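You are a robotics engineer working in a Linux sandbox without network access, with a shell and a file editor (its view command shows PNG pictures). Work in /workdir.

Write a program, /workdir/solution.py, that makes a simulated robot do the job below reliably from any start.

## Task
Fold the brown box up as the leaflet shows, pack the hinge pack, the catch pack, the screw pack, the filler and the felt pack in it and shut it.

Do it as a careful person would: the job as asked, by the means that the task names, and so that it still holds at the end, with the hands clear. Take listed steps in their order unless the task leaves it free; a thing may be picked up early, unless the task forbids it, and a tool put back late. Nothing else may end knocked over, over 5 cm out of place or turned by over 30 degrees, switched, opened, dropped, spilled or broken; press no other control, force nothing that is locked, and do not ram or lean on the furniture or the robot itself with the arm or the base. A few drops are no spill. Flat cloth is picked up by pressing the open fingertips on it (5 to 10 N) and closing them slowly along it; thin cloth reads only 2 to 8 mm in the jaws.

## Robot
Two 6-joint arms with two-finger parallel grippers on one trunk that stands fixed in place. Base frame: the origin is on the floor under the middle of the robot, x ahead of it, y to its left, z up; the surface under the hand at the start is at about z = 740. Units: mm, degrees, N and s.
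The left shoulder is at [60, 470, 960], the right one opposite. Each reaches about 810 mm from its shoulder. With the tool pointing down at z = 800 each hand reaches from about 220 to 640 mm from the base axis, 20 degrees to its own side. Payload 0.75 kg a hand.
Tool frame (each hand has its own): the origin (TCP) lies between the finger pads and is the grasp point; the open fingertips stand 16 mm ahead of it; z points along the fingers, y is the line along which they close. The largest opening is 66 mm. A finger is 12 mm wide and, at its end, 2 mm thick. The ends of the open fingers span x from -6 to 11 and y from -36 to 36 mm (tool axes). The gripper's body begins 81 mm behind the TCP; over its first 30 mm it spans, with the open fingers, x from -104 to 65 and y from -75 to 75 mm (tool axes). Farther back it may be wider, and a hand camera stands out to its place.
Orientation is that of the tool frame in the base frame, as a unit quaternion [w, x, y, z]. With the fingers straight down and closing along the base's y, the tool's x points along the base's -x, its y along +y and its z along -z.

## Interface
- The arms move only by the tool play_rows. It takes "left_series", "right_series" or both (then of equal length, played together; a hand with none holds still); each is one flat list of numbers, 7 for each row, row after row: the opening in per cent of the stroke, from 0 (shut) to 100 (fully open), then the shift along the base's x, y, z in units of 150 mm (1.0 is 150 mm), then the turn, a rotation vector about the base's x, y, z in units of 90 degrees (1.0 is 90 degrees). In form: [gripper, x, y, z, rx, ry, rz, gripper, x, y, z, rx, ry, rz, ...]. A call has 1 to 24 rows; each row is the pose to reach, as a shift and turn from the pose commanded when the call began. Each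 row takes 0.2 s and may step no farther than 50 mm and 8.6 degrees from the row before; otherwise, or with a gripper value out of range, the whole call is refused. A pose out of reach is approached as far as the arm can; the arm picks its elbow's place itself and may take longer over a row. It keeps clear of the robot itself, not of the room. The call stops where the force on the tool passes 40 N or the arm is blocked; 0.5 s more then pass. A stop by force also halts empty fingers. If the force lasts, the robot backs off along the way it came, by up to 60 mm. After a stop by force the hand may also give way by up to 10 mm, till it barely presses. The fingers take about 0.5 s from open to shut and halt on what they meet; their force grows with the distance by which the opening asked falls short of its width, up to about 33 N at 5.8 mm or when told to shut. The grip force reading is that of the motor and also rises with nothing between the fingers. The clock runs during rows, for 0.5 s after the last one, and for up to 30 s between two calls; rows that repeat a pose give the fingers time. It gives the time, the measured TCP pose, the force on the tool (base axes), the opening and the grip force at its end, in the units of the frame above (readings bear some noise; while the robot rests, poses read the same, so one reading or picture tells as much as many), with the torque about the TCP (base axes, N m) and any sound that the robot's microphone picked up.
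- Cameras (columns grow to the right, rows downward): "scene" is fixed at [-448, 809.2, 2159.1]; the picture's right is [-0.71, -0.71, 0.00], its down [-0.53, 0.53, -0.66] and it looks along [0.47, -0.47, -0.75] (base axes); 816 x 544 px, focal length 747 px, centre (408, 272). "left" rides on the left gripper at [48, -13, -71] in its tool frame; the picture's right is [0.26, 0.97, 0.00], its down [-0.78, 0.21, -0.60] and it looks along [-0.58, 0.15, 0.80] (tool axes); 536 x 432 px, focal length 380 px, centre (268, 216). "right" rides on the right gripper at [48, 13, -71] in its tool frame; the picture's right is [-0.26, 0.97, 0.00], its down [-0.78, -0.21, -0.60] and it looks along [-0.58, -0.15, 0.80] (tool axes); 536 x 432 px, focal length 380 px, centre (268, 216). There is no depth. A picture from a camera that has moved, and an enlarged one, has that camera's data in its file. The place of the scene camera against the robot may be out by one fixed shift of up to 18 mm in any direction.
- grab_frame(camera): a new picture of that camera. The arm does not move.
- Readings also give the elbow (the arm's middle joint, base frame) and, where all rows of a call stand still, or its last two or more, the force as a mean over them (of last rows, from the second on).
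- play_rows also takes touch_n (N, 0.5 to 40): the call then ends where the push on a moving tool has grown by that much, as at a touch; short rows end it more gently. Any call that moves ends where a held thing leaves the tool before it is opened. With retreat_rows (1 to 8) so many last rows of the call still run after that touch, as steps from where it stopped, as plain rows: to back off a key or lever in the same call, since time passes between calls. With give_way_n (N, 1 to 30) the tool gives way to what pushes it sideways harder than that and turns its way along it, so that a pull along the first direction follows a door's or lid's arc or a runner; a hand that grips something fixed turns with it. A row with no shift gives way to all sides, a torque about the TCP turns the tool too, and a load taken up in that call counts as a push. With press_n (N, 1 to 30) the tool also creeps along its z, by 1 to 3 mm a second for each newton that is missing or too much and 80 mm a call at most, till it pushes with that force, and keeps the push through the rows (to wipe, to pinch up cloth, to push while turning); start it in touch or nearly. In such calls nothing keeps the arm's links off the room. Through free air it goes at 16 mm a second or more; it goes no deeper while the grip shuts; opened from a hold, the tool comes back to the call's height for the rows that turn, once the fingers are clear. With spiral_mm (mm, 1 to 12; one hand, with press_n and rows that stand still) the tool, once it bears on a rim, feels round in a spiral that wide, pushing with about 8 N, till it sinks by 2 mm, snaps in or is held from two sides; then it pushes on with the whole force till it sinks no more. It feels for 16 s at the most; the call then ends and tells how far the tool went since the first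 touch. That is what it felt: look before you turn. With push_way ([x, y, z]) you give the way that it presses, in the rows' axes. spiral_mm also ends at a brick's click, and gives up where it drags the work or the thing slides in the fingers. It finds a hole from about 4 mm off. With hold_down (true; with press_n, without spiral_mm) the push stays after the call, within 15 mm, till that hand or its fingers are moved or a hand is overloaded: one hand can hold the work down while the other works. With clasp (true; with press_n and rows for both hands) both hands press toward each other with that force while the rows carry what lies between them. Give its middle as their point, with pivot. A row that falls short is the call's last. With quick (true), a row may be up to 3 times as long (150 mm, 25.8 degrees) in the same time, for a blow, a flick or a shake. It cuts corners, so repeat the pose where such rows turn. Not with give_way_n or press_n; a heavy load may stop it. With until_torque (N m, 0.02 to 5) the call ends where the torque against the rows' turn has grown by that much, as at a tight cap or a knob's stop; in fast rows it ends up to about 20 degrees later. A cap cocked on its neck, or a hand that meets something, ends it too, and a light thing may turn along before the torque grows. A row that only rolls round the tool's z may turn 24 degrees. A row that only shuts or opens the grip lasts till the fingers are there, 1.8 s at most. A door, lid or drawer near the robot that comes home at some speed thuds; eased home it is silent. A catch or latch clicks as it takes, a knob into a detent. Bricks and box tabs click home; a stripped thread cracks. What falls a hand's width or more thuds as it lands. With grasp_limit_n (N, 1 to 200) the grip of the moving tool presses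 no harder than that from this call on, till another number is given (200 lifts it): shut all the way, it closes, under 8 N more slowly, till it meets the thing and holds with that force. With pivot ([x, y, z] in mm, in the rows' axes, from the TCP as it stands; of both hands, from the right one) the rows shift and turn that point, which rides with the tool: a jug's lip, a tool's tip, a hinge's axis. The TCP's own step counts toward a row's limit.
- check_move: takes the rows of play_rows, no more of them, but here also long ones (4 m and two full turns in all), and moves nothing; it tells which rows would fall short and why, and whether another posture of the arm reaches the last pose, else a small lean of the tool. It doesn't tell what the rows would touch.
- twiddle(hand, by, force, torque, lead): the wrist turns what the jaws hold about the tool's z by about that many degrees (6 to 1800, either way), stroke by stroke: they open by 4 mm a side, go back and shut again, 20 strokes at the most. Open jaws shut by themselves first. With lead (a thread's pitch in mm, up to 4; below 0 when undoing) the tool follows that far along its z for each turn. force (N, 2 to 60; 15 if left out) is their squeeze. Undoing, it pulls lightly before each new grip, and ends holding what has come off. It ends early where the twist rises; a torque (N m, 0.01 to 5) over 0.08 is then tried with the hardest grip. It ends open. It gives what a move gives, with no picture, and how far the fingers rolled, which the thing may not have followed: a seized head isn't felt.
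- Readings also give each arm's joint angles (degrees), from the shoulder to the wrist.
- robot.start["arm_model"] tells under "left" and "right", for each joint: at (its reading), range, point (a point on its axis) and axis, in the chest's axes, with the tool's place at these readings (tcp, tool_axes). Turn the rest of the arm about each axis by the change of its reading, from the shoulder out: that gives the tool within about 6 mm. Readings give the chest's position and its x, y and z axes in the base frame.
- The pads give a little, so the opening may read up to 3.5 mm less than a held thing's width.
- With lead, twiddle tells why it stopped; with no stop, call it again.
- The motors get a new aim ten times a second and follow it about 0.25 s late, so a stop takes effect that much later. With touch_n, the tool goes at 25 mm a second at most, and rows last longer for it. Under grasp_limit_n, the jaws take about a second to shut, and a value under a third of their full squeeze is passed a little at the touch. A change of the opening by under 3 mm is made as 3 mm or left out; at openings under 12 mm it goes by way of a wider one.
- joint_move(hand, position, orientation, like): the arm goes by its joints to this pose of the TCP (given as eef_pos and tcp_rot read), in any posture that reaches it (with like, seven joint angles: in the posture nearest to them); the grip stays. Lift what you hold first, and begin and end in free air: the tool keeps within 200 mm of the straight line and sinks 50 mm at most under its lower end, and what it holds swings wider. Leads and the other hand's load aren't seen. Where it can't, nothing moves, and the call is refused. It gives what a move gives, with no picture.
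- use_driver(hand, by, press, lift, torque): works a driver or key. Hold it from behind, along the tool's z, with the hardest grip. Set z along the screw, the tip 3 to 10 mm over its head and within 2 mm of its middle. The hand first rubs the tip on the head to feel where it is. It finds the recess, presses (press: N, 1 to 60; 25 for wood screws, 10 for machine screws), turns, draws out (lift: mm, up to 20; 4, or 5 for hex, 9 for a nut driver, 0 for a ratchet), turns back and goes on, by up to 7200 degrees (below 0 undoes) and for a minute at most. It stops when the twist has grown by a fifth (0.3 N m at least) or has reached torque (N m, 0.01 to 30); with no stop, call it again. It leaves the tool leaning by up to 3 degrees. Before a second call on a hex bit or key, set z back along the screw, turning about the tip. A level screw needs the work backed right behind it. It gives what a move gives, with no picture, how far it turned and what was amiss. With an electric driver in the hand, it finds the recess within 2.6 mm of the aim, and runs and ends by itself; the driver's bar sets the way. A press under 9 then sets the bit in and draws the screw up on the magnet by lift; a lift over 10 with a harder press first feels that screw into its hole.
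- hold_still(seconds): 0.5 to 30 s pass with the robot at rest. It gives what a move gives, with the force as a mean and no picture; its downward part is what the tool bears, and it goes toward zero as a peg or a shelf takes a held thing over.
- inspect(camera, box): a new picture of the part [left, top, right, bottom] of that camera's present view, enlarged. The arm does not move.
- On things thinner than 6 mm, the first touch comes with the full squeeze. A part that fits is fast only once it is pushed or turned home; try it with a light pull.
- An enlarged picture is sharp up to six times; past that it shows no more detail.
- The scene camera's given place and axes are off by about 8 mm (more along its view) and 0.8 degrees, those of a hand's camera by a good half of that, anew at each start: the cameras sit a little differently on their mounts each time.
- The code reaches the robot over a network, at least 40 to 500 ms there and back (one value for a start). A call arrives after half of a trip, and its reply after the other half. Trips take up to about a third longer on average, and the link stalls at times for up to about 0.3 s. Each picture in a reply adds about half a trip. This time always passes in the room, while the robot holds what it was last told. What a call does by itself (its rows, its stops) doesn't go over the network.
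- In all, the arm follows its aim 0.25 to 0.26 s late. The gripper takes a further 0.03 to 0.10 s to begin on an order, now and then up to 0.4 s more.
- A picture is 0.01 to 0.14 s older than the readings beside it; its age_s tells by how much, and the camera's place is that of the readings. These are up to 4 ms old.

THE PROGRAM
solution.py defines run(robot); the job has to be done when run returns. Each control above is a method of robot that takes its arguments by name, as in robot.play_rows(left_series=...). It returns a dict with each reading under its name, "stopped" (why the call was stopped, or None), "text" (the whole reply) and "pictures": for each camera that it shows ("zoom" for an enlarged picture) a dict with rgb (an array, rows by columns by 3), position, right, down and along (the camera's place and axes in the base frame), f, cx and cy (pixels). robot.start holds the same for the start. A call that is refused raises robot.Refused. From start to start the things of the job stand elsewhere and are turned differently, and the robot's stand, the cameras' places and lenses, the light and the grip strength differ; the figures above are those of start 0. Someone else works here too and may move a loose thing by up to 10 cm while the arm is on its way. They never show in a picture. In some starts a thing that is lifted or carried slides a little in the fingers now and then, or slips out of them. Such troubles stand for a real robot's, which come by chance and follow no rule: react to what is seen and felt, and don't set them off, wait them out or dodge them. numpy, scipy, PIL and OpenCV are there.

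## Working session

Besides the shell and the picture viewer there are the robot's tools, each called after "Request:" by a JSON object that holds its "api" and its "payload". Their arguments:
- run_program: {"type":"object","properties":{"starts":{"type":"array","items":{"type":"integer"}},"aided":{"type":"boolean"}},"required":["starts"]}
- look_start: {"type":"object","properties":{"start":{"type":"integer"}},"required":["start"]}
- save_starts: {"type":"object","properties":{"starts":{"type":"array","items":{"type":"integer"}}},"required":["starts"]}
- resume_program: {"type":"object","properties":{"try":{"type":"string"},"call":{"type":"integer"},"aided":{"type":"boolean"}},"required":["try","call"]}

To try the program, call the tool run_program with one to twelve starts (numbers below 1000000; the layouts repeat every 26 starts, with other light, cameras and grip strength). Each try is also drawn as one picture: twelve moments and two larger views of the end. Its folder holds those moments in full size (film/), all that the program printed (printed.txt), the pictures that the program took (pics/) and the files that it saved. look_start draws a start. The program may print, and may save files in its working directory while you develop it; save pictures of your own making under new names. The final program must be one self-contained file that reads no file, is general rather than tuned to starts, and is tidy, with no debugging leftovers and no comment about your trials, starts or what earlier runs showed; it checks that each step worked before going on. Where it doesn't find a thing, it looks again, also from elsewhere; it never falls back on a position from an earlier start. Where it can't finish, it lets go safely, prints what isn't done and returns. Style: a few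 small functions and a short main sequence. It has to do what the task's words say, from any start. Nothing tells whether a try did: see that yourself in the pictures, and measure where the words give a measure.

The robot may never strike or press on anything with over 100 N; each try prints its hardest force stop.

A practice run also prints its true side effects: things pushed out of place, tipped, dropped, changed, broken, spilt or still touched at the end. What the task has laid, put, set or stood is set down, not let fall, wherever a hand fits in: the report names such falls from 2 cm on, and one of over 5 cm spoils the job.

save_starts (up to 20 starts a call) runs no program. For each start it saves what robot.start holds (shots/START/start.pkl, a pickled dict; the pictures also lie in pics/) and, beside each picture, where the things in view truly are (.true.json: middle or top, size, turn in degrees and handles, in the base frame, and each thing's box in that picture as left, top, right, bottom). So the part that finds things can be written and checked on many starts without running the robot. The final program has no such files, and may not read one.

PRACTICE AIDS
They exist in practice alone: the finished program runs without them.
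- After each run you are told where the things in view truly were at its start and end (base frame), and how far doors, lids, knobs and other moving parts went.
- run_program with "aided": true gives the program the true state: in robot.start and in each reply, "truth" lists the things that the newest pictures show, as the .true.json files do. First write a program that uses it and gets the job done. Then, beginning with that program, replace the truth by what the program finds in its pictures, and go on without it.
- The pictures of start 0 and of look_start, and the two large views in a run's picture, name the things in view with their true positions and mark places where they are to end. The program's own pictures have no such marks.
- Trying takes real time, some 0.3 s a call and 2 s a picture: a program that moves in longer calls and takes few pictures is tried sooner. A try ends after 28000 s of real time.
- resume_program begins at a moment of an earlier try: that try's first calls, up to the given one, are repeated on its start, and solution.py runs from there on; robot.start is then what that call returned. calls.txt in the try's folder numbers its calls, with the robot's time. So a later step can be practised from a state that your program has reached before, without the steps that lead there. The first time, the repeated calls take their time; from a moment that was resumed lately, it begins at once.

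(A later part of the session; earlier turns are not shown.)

View /tmp/a.png

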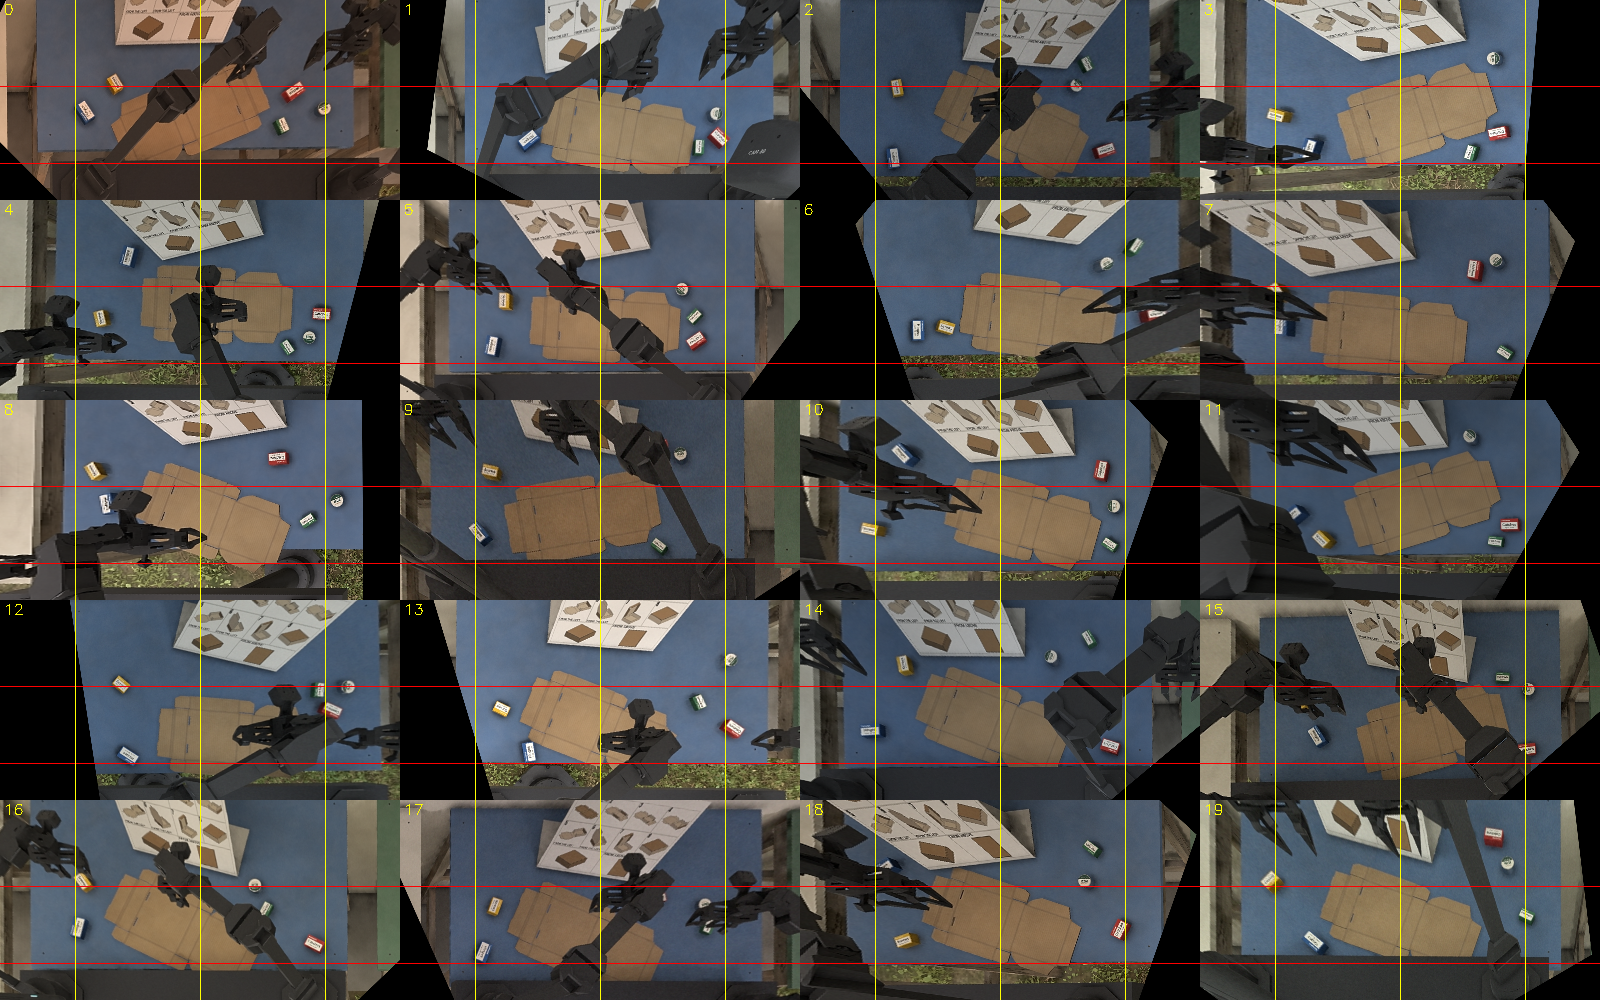

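```bash
cd /workdir; cat dev/an2.py dev/an3.py; cat runs/004_start1/solution.py | tail -40
```

```text
from kin import *
exec(open('base.py').read())
import cv2
from scipy.optimize import least_squares
from scipy.ndimage import map_coordinates
np.set_printoptions(suppress=True,precision=1,linewidth=200)
# half outline, counter-clockwise (card on the left of travel)
def segs_from(V):
    S=[]
    for poly in V:
        for a,b in zip(poly[:-1],poly[1:]):
            S.append((a,b));S.append(((-b[0],b[1]),(-a[0],a[1])))
    return np.array(S,float)
V=[[(0,-213.5),(40,-213.5)],[(42,-216.5),(72,-216.5)],[(74,-213.5),(96.5,-213.5),(99.5,-156)],
   [(105,-159),(143.5,-159),(153.3,-140),(153.3,-101)],[(155,-100),(155,100)],[(153.3,101),(153.3,139),(143.5,158),(105,158)],
   [(142,211),(142,322),(98,339.5)],[(92,349),(80,392),(0,392)],
   [(38,-94.5),(74,-94.5)][::-1],[(74,-98.5),(38,-98.5)][::-1]]
V[-2]=[(38,-94.5),(74,-94.5)];V[-1]=[(74,-98.5),(38,-98.5)]
S=segs_from(V)
def samples(S,step=4):
    P=[];N=[];I=[]
    for i,(a,b) in enumerate(S):
        L=np.linalg.norm(b-a);t=(b-a)/L;n=max(2,int(L/step))
        for f in np.linspace(2,L-2,n): P.append(a+t*f);N.append([t[1],-t[0]]);I.append((i,f/L))
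    return np.array(P),np.array(N),np.array(I)
def proj(P,pos,Rc,cam):
    d=(P-pos)@Rc
    return np.stack([cam['cx']+cam['f']*d[:,0]/d[:,2]-.5,cam['cy']+cam['f']*d[:,1]/d[:,2]-.5],1),d[:,2]
def camR(cam):
    u,s,vt=np.linalg.svd(np.array([cam['right'],cam['down'],cam['along']]).T);return u@vt
def edges(F,ok,x,n,rad):
    t=np.arange(-rad-3,rad+3.01,.5)
    X=x[:,None]+n[:,None]*t[None,:,None]
    f=map_coordinates(F,[X[...,1],X[...,0]],order=1,mode='nearest');o=map_coordinates(ok,[X[...,1],X[...,0]],order=0,cval=0)
    cr=(f[:,:-1]>.5)&(f[:,1:]<=.5)&(o[:,1:]>0)&(o[:,:-1]>0)
    cost=np.where(cr,np.abs(t[:-1]),1e3);k=cost.argmin(1);i=np.arange(len(x))
    good=cost[i,k]<=rad
    off=t[k]+.5*(f[i,k]-.5)/np.maximum(f[i,k]-f[i,k+1],1e-6)
    return off,good
def feat(rgb):
    a=rgb.astype('f4');F=a[...,0]-.58*a[...,2]
    card=(a[...,0]>1.35*a[...,2])&(a[...,0]>90)&(a[...,0]>1.08*a[...,1])
    c=cv2.erode(card.astype('u1'),np.ones((5,5))).astype('f4')
    lev=cv2.GaussianBlur(F*c,(0,0),6)/np.maximum(cv2.GaussianBlur(c,(0,0),6),1e-4)
    lev=np.where(lev>30,lev,100)
    return F/lev
if __name__=='__main__':
    out=[]
    for run in ['004_start4','004_start1']:
        L=pickle.load(open(f'../runs/{run}/log.pkl','rb'))
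        pics=[(i,e) for i,e in enumerate(L) if e['kind']=='pic']
        T={t['name']:t for i,e in pics for t in e['truth']}
        c=np.array(T['brown box']['centre'][:2]);v=np.array(T['brown box lid flap']['centre'][:2])-T['brown box inner wall']['centre'][:2];yaw=np.degrees(np.arctan2(-v[0],v[1]))
        B=rz(yaw);print(c,yaw)
        mask={h:cv2.erode((np.max([e['pic']['rgb'].max(2) for i,e in pics if e['cam']==h],0)>115).astype('u1'),np.ones((9,9))) for h in HANDS}
        P2,N2,I=samples(S)
        P=np.c_[P2,np.zeros(len(P2))]@B.T+[*c,742.8];N=np.c_[N2,np.zeros(len(P2))]@B.T
        for i,e in pics:
            cam=e['pic'];h=e['cam'];F=feat(cam['rgb']);R0=camR(cam);p0=np.array(cam['position']);w=np.zeros(6)
            tcp=np.array(e['read'][h+'_eef_pos'])
            def pose(w):
                D=Rot.from_rotvec(np.radians(w[3:])).as_matrix();return tcp+w[:3]+D@(p0-tcp),D@R0
            for rad in [45,35,25,15,10,6,4,3,2]:
                x,d=proj(P,*pose(w),cam);n=proj(P+N,*pose(w),cam)[0]-x;n/=np.linalg.norm(n,axis=1)[:,None]
                tg=proj(P+np.cross([0,0,1],N),*pose(w),cam)[0]-x;tg/=np.linalg.norm(tg,axis=1)[:,None];n2=np.c_[tg[:,1],-tg[:,0]];n=n2*np.sign((n2*n).sum(1))[:,None]
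                off,g=edges(F,mask[h],x,n,rad);g&=d>20
                y=(x+n*off[:,None])[g]
                r=least_squares(lambda w:np.r_[((proj(P[g],*pose(w),cam)[0]-y)*n[g]).sum(1),w[:3]/15,w[3:]/5],w,loss='cauchy',f_scale=max(rad/5,.5));w=r.x
            res=r.fun[:-6];sd=np.sqrt(np.diag(np.linalg.inv(r.jac.T@r.jac)))*.5
            Rt=quat(e['read'][h+'_tcp_rot'])
            q=np.array(e['read'][h+'_joint angles'])[[0,1,3,4,5,6]]
            A=rz(SIDE[h]*q[0])
            print(run[-1],h[0],g.sum(),'%.2f'%np.median(abs(res)),'arm frame',A.T@w[:3],A.T@w[3:],'sd',sd[:3].max().round(1),q.round())
            out.append(dict(run=run,h=h,q=q,w=w,B=B,c=c,I=I[g],y=y,n=n[g],cam={k:v for k,v in cam.items() if k!='rgb'},read=e['read'],cmd=e['cmd'][h],pose=pose(w),res=res,qprev=np.array(L[i-3]['read'][h+'_joint angles'])[[0,1,3,4,5,6]]))
    pickle.dump(out,open('/tmp/fits.pkl','wb'))
from an2 import *
np.set_printoptions(suppress=True,precision=2,linewidth=200)
F=pickle.load(open('/tmp/fits.pkl','rb'))
F=[f for f in F if np.abs(f['w'][:3]).max()<13 and len(f['y'])>80]
def rv(x): return Rot.from_rotvec(np.radians(x)).as_matrix()
# outline residuals per segment (mm, outward)
import collections
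acc=collections.defaultdict(list)
for f in F:
    i=f['I'][:,0].astype(int);P2=S[i,0]+(S[i,1]-S[i,0])*f['I'][:,1:];f['P']=np.c_[P2,np.zeros(len(P2))]@f['B'].T+[*f['c'],742.8]
    x,d=proj(f['P'],*f['pose'],f['cam'])
    for a,r,dd in zip(i,f['res'],d): acc[a].append(-r*dd/380)
for a in sorted(acc): print(S[a].ravel(),len(acc[a]),np.median(acc[a]).round(2),end=' | ' if a%2==0 else '\n')
def grav(h,q):
    s=SIDE[h];up=rz(s*q[0])@ry(q[1]);fo=up@ry(q[2]);R=fo@rz(s*q[3])@ry(q[4])
    e=up@[60,0,300];w=e+300*fo[:,2];ms=[(e/2,.8),((e+w)/2,.8),(w+100*R[:,2],1.0)]
    ax=[None,up[:,1],up[:,1],s*fo[:,2],R[:,1],None];org=[None,0*e,e,w,w,None];t=np.zeros(6)
    for j in (1,2,3,4):
        for p,m in ms[min(j-1,2):]: t[j]+=np.cross(p-org[j],[0,0,-9.81*m])@ax[j]/1000
    return t
def model(f,x,use):
    h=f['h'];q=f['q'];p0=np.array(f['read'][h+'_eef_pos']);R0=quat(f['read'][h+'_tcp_rot'])
    cp=R0.T@(f['cam']['position']-p0);cR=R0.T@camR(f['cam'])
    dq=x[:6]*('j' in use)+x[21:27]*grav(h,q)*('g' in use)+x[27:33]*np.sign(q-f['qprev'])*('k' in use)
    pa,Ra=forward(h,q);pb,Rb=forward(h,q+dq)
    p=p0+pb-pa+x[6:9]*('t' in use);R=Rb@Ra.T@R0
    if 'b' in use: R=rv(x[9:12])@R
    if 'a' in use: A=rz(SIDE[h]*q[0]);R=A@rv(x[18:21])@A.T@R
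    return p+R@(cp+x[12:15]),R@rv(x[15:18])@cR
for run in ['004_start4','004_start1']:
  for h in HANDS:
    G=[f for f in F if f['run']==run and f['h']==h]
    for use in ['tb','ta','jt','jtb','jtbg','jtbgk']:
        def res(x): 
            return np.concatenate([((proj(f['P'][::4],*model(f,x,use),f['cam'])[0]-f['y'][::4])*f['n'][::4]).sum(1) for f in G]+[x*.3])
        r=least_squares(res,np.zeros(33),loss='soft_l1');x=r.x
        print(run[-1],h[0],len(G),use,'rms px %.2f'%np.sqrt(np.mean(r.fun[:-33]**2)),*[f'{n}{x[a:b]}' for n,a,b in [('j',0,6),('t',6,9),('b',9,12),('a',18,21),('c',12,18),('g',21,27),('k',27,33)] if n in use+'c'])
            s.note('move')
            if r['stopped'] or any('out of reach' in l for l in odd): return False
        return True
    def note(s,kind,**k):
        s.log.append(dict(kind=kind,cmd=dict(s.cmd),read={a:b for a,b in s.last.items() if a not in('pictures','text','truth')},**k))
    def pic(s,cam,box=None):
        r=s.r.inspect(camera=cam,box=[int(x) for x in box]) if box is not None else s.r.grab_frame(camera=cam)
        p=list(r['pictures'].values())[0];s.truth=r.get('truth')
        s.note('pic',cam=cam,pic=p,truth=s.truth);return p
    def save(s): pickle.dump(s.log,open('log.pkl','wb'))


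def run(robot):
    b=Bot(robot);rng=np.random.default_rng(1)
    box=[t for t in robot.start['truth'] if t['name']=='brown box'][0]
    c=np.array(box['centre'])
    park={'left':(np.array([330,380,980.]),tool(-20,0)),'right':(np.array([330,-380,980.]),tool(20,0))}
    b.go(right=[park['right']])
    for h in HANDS:
        s=SIDE[h];n=0
        while n<26:
            az=s*rng.uniform(0,100);tilt=rng.uniform(-10,50);roll=rng.uniform(-100,100)
            R=tool(az,tilt,roll)
            look=R@[-.58,-.15*s,.8]
            if look[2]>-.6: continue
            tgt=np.array([c[0]+rng.uniform(-100,100),c[1]-s*rng.uniform(-50,250),742])
            hgt=rng.uniform(170,290)
            p=tgt+look*hgt/look[2]-R@[48,13*s,-71]
            if p[2]<800 or p[0]>520 or p[0]<270: continue
            pts=b.path(h,[(p,R)],35,7.5)
            qs=[inverse(h,a,B) for a,B,g in pts]
            if min(margin(q) for q in qs)<6 or min(q[4] for q in qs)<15 or np.abs(np.diff(qs+[qs[-1]],axis=0)).max()>25: continue
            n+=1
            if not b.go(**{h:[(p,R)]}): b.save();return
            b.last=robot.hold_still(seconds=.5);b.note('still')
            b.pic(h)
        b.go(**{h:[(b.cmd[h][0]+[0,0,60],None),park[h]]})
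    b.save()
```

```bash
cd /workdir; ls; ls src dev runs | head -150; wc -l src/*
```

```text
dev
pics
runs
shots
solution.py
src
start0
dev:
an1.py
an10.py
an2.py
an3.py
an4.py
an5.py
an6.py
an7.py
an8.py
an9.py
base.py
base2.py
base3.py
box.py
e1.py
e2.py
e3.py
e4.py
e5.py
e6.py
fake.py
fk.sh
geo.py
geom.py
kin.py
lg.sh
mk.sh
mont.py
rec.py
rect.py
seq1.py
seq1a.py
seq2.py
seq2a.py
seq3.py
seq3a.py
seq4.py
seq5.py
seq6.py
seq6a.py
seq6b.py
srch.py
topv.py

runs:
002_start3
003_start4
004_start1
004_start4
005_start1
006_start1
007_start1
007_start4
008_start1
009_start1
010_start1
011_start1
012_start1
013_start1
014_start1
015_start1
016_start1
017_start1
018_start1
019_start1
020_start1
021_start1
022_start1
023_start1
024_start1
025_start1
026_start1
027_start1
028_start1
029_start1
030_start1
031_start1
032_start1
033_start1
034_start1
035_start1
036_start1
037_start1
038_start1
039_start1
040_start1
041_start1
042_start1
043_start1

src:
a_geo.py
b_box.py
c_cell.py
dev.py
e_moves.py
fake.py
g_lid.py
h_packs.py
lg.sh
mk.sh
rd.py
rp.py
t1.py
t2.py
  140 src/a_geo.py
   59 src/b_box.py
  149 src/c_cell.py
   57 src/dev.py
  107 src/e_moves.py
   56 src/fake.py
  130 src/g_lid.py
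   35 src/h_packs.py
    2 src/lg.sh
    2 src/mk.sh
   17 src/rd.py
   26 src/rp.py
   23 src/t1.py
   10 src/t2.py
  813 total
```

```bash
cd /workdir; cat src/a_geo.py src/b_box.py src/c_cell.py
```

```text
"""Fold the brown box as its leaflet shows, pack five things in it and shut it.

Lengths are in mm, angles in degrees, forces in N. The box's frame has its origin on the table under the
middle of the base, y toward the front wall and z up. The work is done with the lid to the robot's right;
where it lies to the left, the whole robot is driven through a mirror.
"""
from collections import namedtuple

import cv2
import numpy as np
from scipy.ndimage import map_coordinates
from scipy.optimize import least_squares
from scipy.spatial.transform import Rotation

TABLE = 740.0
UP = np.array([0.0, 0.0, 1.0])
SIDE = {"left": -1, "right": 1}
OTHER = {"left": "right", "right": "left"}


class Trouble(Exception):
    """A step could not be done."""


# ---------------------------------------------------------------- geometry

def unit(v):
    return np.asarray(v, float) / np.linalg.norm(v)


def cos_sin(angle):
    return np.cos(np.radians(angle)), np.sin(np.radians(angle))


def wrap(angle, period=360):
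    return (angle + period / 2) % period - period / 2


def spin(rotvec):
    return Rotation.from_rotvec(rotvec, degrees=True).as_matrix()


def rotvec(R):
    return Rotation.from_matrix(R).as_rotvec(degrees=True)


def from_quat(q):
    return Rotation.from_quat(np.roll(q, -1)).as_matrix()


def ry(angle):
    c, s = cos_sin(angle)
    return np.array([[c, 0, s], [0, 1, 0], [-s, 0, c]])


def rz(angle):
    c, s = cos_sin(angle)
    return np.array([[c, -s, 0], [s, c, 0], [0, 0, 1]])


def tool(heading, lean, roll=0):
    """Fingers that lean from straight down toward a heading; at roll 0 the camera is underneath."""
    return rz(heading) @ ry(180 - lean) @ rz(roll)


def between(a, b, share):
    """The pose that lies this share of the way from pose a to pose b."""
    return a[0] + (b[0] - a[0]) * share, spin(rotvec(b[1] @ a[1].T) * share) @ a[1]


def steps_between(a, b, length, angle):
    return max(np.linalg.norm(b[0] - a[0]) / length, np.linalg.norm(rotvec(b[1] @ a[1].T)) / angle, 1)


# ---------------------------------------------------------------- the arm's model

LIMITS = np.array([[-175, 175], [-104, 70], [25, 178], [-175, 175], [-105, 126], [-175, 175]], float)
STIFFNESS = np.array([300, 320, 420, 120, 120, 40.0])


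def shoulder(hand):
    return np.array([60.0, -470.0 * SIDE[hand], 960.0])


def links(hand, q):
    """Orientation of the upper arm, the forearm, the wrist and the tool."""
    s = SIDE[hand]
    upper = rz(s * q[0]) @ ry(q[1])
    fore = upper @ ry(q[2])
    wrist = fore @ rz(s * q[3]) @ ry(q[4])
    return upper, fore, wrist, wrist @ rz(s * q[5])


def forward(hand, q):
    upper, fore, _, R = links(hand, q)
    return shoulder(hand) + upper @ [60, 0, 300] + 300 * fore[:, 2] + 200 * R[:, 2], R


def inverse(hand, p, R, like):
    """Joint angles for a pose, in the wrist posture nearest to like; None where it is out of reach."""
    s, w = SIDE[hand], p - 200 * R[:, 2] - shoulder(hand)
    d, upper = np.linalg.norm(w), np.hypot(60, 300)
    if d > upper + 299:
        return None
    heading = np.degrees(np.arctan2(w[1], w[0]))
    lean = np.degrees(np.arccos(w[2] / d) - np.arccos((upper ** 2 + d ** 2 - 9e4) / (2 * upper * d)))
    bend = 180 - np.degrees(np.arccos((upper ** 2 + 9e4 - d ** 2) / (600 * upper)))
    M, options = (rz(heading) @ ry(lean + bend)).T @ R, []
    for k in (1, -1):
        wrist = np.degrees([s * np.arctan2(k * M[1, 2], k * M[0, 2]), k * np.arccos(np.clip(M[2, 2], -1, 1)),
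                            s * np.arctan2(k * M[2, 1], -k * M[2, 0])])
        q = np.r_[s * heading, lean - 11.31, bend + 11.31, wrist]
        if (q >= LIMITS[:, 0]).all() and (q <= LIMITS[:, 1]).all():
            options.append(q)
    return min(options, key=lambda q: np.abs(q - like).sum(), default=None)


def joint_axes(hand, q):
    """Each joint's axis, and a point on it as seen from the shoulder."""
    s, (upper, fore, wrist, _) = SIDE[hand], links(hand, q)
    elbow = upper @ [60, 0, 300]
    axes = np.array([s * UP, upper[:, 1], upper[:, 1], s * fore[:, 2], wrist[:, 1], s * wrist[:, 2]])
    return axes, np.array([0 * elbow, 0 * elbow, elbow] + 3 * [elbow + 300 * fore[:, 2]])


def torques(hand, q, point, force):
    """Joint torques (N m) from a force at a point that is given from the shoulder."""
    axes, origins = joint_axes(hand, q)
    return (np.cross(point - origins, force) * axes).sum(1) / 1000


def sag_and_play(hand, q):
    """How far each joint sinks under the arm's weight, and how far its friction holds it back."""
    origins = joint_axes(hand, q)[1]
    elbow, wrist = origins[2], origins[3]
    load = (torques(hand, q, 0.6 * elbow, -7.85 * UP) * [0, 1, 0, 0, 0, 0]
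            + torques(hand, q, 0.4 * elbow + 0.6 * wrist, -8.83 * UP) * [0, 1, 1, 0, 0, 0]
            + torques(hand, q, wrist + links(hand, q)[3] @ [-8, 0, 75], -9.32 * UP))
    return (load * [0, 0.1875, 0.137, 0.48, 0.48, 0] - [0, 0.2, 0.1, 0, 0, 0],
            np.abs(load) * [0, 0.0725, 0.055, 0, 0, 0] + [0.2, 0.6, 0.3, 0.3, 0.28, 0.25])
# ---------------------------------------------------------------- the box's model

Panel = namedtuple("Panel", "parent crease outward outline")


def both_halves(half):
    return half + [(-x, y) for x, y in half[::-1]]


def make_panels():
    """The blank's panels, each with a point of its crease and its flat outline, counter-clockwise."""
    panels = {
        "base": Panel(None, None, None, both_halves([(101.5, -101.5), (101.5, 101.5)])),
        "front": Panel("base", (0, 101.5), (0, 1), both_halves([(103, 101.5), (103, 154.7)])),
        "top": Panel("front", (0, 154.7), (0, 1), both_halves([(99.5, 154.7), (99.5, 161.2)])),
        "inner": Panel("top", (0, 161.2), (0, 1), both_halves([(99.5, 161.2), (96.5, 212.5)])),
        "back": Panel("base", (0, -101.5), (0, -1), both_halves([(101.5, -154.6), (101.5, -101.5)])),
        "lid": Panel("back", (0, -154.6), (0, -1), both_halves([(97.5, -347.8), (97.5, -154.6)])),
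        "flap": Panel("lid", (0, -347.8), (0, -1), both_halves([(80, -393), (92, -347.8)])),
    }
    side = [(101.5, -100), (155, -100), (155, 100), (101.5, 100)]
    ear = [(104.5, 98.2), (153.3, 98.2), (153.3, 139), (143.5, 158.5), (104.5, 158.5)]
    wing = [(97, -340.5), (142, -323), (142, -211), (134, -194), (125, -180), (115, -169), (105, -163.5), (97, -162)]
    for s in (1, -1):
        flip = lambda outline, t=1: [(s * x, t * y) for x, y in outline][::s * t]
        panels["side", s] = Panel("base", (101.5 * s, 0), (s, 0), flip(side))
        panels["wing", s] = Panel("lid", (97 * s, -267), (s, 0), flip(wing))
        for t in (1, -1):
            panels["ear", s, t] = Panel(("side", s), (129 * s, 98.2 * t), (0, t), flip(ear, t))
    return panels


PANELS = make_panels()


def panel_frame(name, angles):
    """The turn and shift that take a panel from the flat blank's mid-plane to its place in the box's frame."""
    parent, crease, outward, _ = PANELS[name]
    if parent is None:
        return np.eye(3), 1.5 * UP
    R, shift = panel_frame(parent, angles)
    fold, point = spin(angles.get(name, 0) * np.cross([*outward, 0], UP)), np.array([*crease, 0])
    return R @ fold, shift + R @ (point - fold @ point)


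def outside(name, x, y, angles, clear=0.0):
    """A point on a panel's outer face, or clear of it, and the direction that pushes that face in."""
    R, shift = panel_frame(name, angles)
    return R @ [x, y, -1.5 - clear] + shift, R[:, 2]


Pack = namedtuple("Pack", "size spot")
PACKS = {
    "hinge pack": Pack((78, 46, 20), (40, 42, 0)),
    "catch pack": Pack((70, 44, 20), (43, 44, 0)),
    "screw pack": Pack((60, 40, 20), (-45, 46, 0)),
    "filler": Pack((50, 50, 20), (-45, 55, 90)),
    "felt pack": Pack((56, 36, 18), (-48, 5, 0)),
}
# ---------------------------------------------------------------- moving the arms

Way = namedtuple("Way", "p R gap force", defaults=(None, None, None, None))
TIP = (4, 0, 16)


class Arm:
    """One arm: its calibration, and the orders that bring its soft joints to a pose and make them push."""

    def __init__(self, hand, reading):
        self.hand, self.offset, self.shift = hand, np.zeros(6), np.zeros(3)
        self.trim, self.drift = np.zeros((2, 6)), np.zeros(6)
        self.take_over(reading)

    def take_over(self, reading):
        """Go on from where the arm is, as at the start or after a stop."""
        self.q, self.sent = self.joints(reading), self.read_pose(reading)
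        gap = 0 if reading[self.hand + "_finger_force"] > 2 else min(reading[self.hand + "_opening"], 66)
        self.aim = Way(*self.pose(reading), gap, np.zeros(3))

    def read_pose(self, reading):
        return np.array(reading[self.hand + "_eef_pos"]), from_quat(reading[self.hand + "_tcp_rot"])

    def joints(self, reading):
        return np.delete(reading[self.hand + "_joint angles"], 2) + self.offset

    def pose(self, reading):
        q, (p, R) = self.joints(reading), self.read_pose(reading)
        (p0, R0), (p1, R1) = forward(self.hand, q - self.offset), forward(self.hand, q)
        return p + p1 - p0 + self.shift, R1 @ R0.T @ R

    def order(self, way):
        """The pose to command for a way-point, and its joint angles."""
        q = inverse(self.hand, way.p - self.shift, way.R, self.q)
        if q is None:
            raise Trouble(f"the {self.hand} hand cannot reach {way.p.round()}")
        self.drift, self.q, self.aim = np.clip(self.drift + (q - self.q) / 0.06, -1, 1), q, way
        sag, play = sag_and_play(self.hand, q)
        push = np.degrees(torques(self.hand, q, way.p + way.R @ TIP - shoulder(self.hand), way.force) / STIFFNESS)
        trim = (self.trim[0] * (1 - self.drift) + self.trim[1] * (1 + self.drift)) / 2
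        told = q - self.offset - sag + play * self.drift + push + trim
        p, R = forward(self.hand, told)
        return p + [-0.3, -0.3 * SIDE[self.hand], 0.5], R, told

    def learn(self, before, reading):
        """After a move through free air, trim each joint's order for the way that it went."""
        now = self.joints(reading)
        went, short = (now - before) * self.drift, (self.q - now) * self.drift
        for j in np.flatnonzero((np.abs(self.drift) == 1) & (went > -0.05) & ((went > 0.1) | (short > 0))):
            k = int(self.drift[j] > 0)
            self.trim[k, j] = np.clip(self.trim[k, j] + self.q[j] - now[j], -1, 1)

    def rows(self, ways, step):
        """Way-points in full, cut into short steps; what a way-point leaves out stays as it was."""
        rows = [self.aim]
        for way in ways:
            a = rows[-1]
            b = Way(*(old if new is None else np.asarray(new, float) for new, old in zip(way, a)))
            n = int(np.ceil(max(steps_between(a, b, step, 5.5), np.linalg.norm(b.force - a.force) / 4)))
            rows += [Way(*between(a, b, i / n), b.gap, a.force + (b.force - a.force) * i / n) for i in range(1, n + 1)]
        return rows[1:]


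class Cell:
    """The robot's two arms, and the box as it was last seen."""

    def __init__(self, robot):
        self.robot, self.reading, self.heard = robot, robot.start, ""
        self.arms = {hand: Arm(hand, robot.start) for hand in SIDE}
        self.centre, self.yaw, self.angles = np.array([400, 0, TABLE]), 0.0, {}

    def place(self, point):
        return self.centre + rz(self.yaw) @ point

    def at(self, point, R, tip=TIP, gap=None, force=None):
        """The way-point that puts a point of the tool at a point of the box's frame."""
        B = rz(self.yaw)
        return Way(self.place(point) - B @ R @ tip, B @ R, gap, None if force is None else B @ force)

    def where(self, hand, tip=TIP):
        p, R = self.arms[hand].pose(self.reading)
        return (p + R @ tip - self.centre) @ rz(self.yaw)

    def move(self, step=24, free=False, limit=None, **ways):
        """Play way-points for one hand or both."""
        rows = {hand: self.arms[hand].rows(ways[hand], step) for hand in ways}
        count = max(map(len, rows.values()))
        if FAKE: FAKE.check(self, rows)  #dev
        before = {hand: arm.joints(self.reading) for hand, arm in self.arms.items()}
        series, last = [], {hand: arm.sent for hand, arm in self.arms.items()}
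        for i in range(count):
            goal = {hand: arm.order(rows[hand][min(i, len(rows[hand]) - 1)])[:2] if hand in rows else arm.sent
                    for hand, arm in self.arms.items()}
            n = int(np.ceil(max(steps_between(last[hand], goal[hand], 49, 8.5) for hand in SIDE)))
            series += [{hand: (*between(last[hand], goal[hand], k / n), self.arms[hand].aim.gap) for hand in SIDE}
                       for k in range(1, n + 1)]
            last = goal
        for part in np.array_split(series, np.ceil(len(series) / 24)):
            self.play(part, {"grasp_limit_n": limit} if limit else {})
        for hand in ways if free else ():
            self.arms[hand].learn(before[hand], self.reading)

    def play(self, series, options):
        for hand, arm in self.arms.items():
            numbers = [(gap / 0.66, *(p - arm.sent[0]) / 150, *rotvec(R @ arm.sent[1].T) / 90)
                       for p, R, gap in (row[hand] for row in series)]
            options = {**options, hand + "_series": np.ravel(numbers).tolist()}
            arm.sent = series[-1][hand][:2]
        self.note(self.robot.play_rows(**options))

    def note(self, reading):
        self.reading = reading
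        self.heard += "".join(line for line in reading["text"].splitlines() if line.startswith("heard"))
        odd(reading)  #dev
        if reading["stopped"]:
            raise Trouble(reading["stopped"])

    def jump(self, hand, way):
        """Go by the joints, which also makes the commanded pose known exactly."""
        arm = self.arms[hand]
        arm.q = np.r_[arm.q[:3], 0, 70, 0]
        p, R, told = arm.order(Way(way.p, way.R, arm.aim.gap, np.zeros(3)))
        arm.sent = p, R
        self.note(self.robot.joint_move(hand=hand, position=p.tolist(), like=np.insert(told, 2, 0).tolist(),
                                        orientation=np.roll(Rotation.from_matrix(R).as_quat(), 1).tolist()))

    def settle(self, *hands, within=0.8):
        """Nudge hands in free air until they are where they were sent."""
        for _ in range(3):
            off = [self.arms[hand] for hand in hands]
            off = [arm for arm in off if np.linalg.norm(arm.aim.p - arm.pose(self.reading)[0]) > within]
            if not off:
                return
            for arm in off:
                error = arm.q - arm.joints(self.reading)
                arm.drift = np.sign(error) * (np.abs(error) > [0.04, 0.04, 0.06, 0.15, 0.1, 0.3])
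            self.move(free=True, **{arm.hand: [Way()] for arm in off})

    def against(self, hand, ways, step=24):
        """Move one hand while the other, which holds the work down, pushes back as hard as it pushes."""
        rows, down = self.arms[hand].rows(ways, step), self.arms[OTHER[hand]].aim.force[2]
        self.move(45, **{hand: rows, OTHER[hand]: [Way(force=(*-0.7 * row.force[:2], down)) for row in rows]})

    def wait(self, seconds):
        self.note(self.robot.hold_still(seconds=seconds))

    def rise(self, height, *hands):
        """Stop pushing, then go straight up."""
        self.move(**{hand: [Way(force=(0, 0, 0)), Way(self.arms[hand].aim.p + height * UP)] for hand in hands})
```

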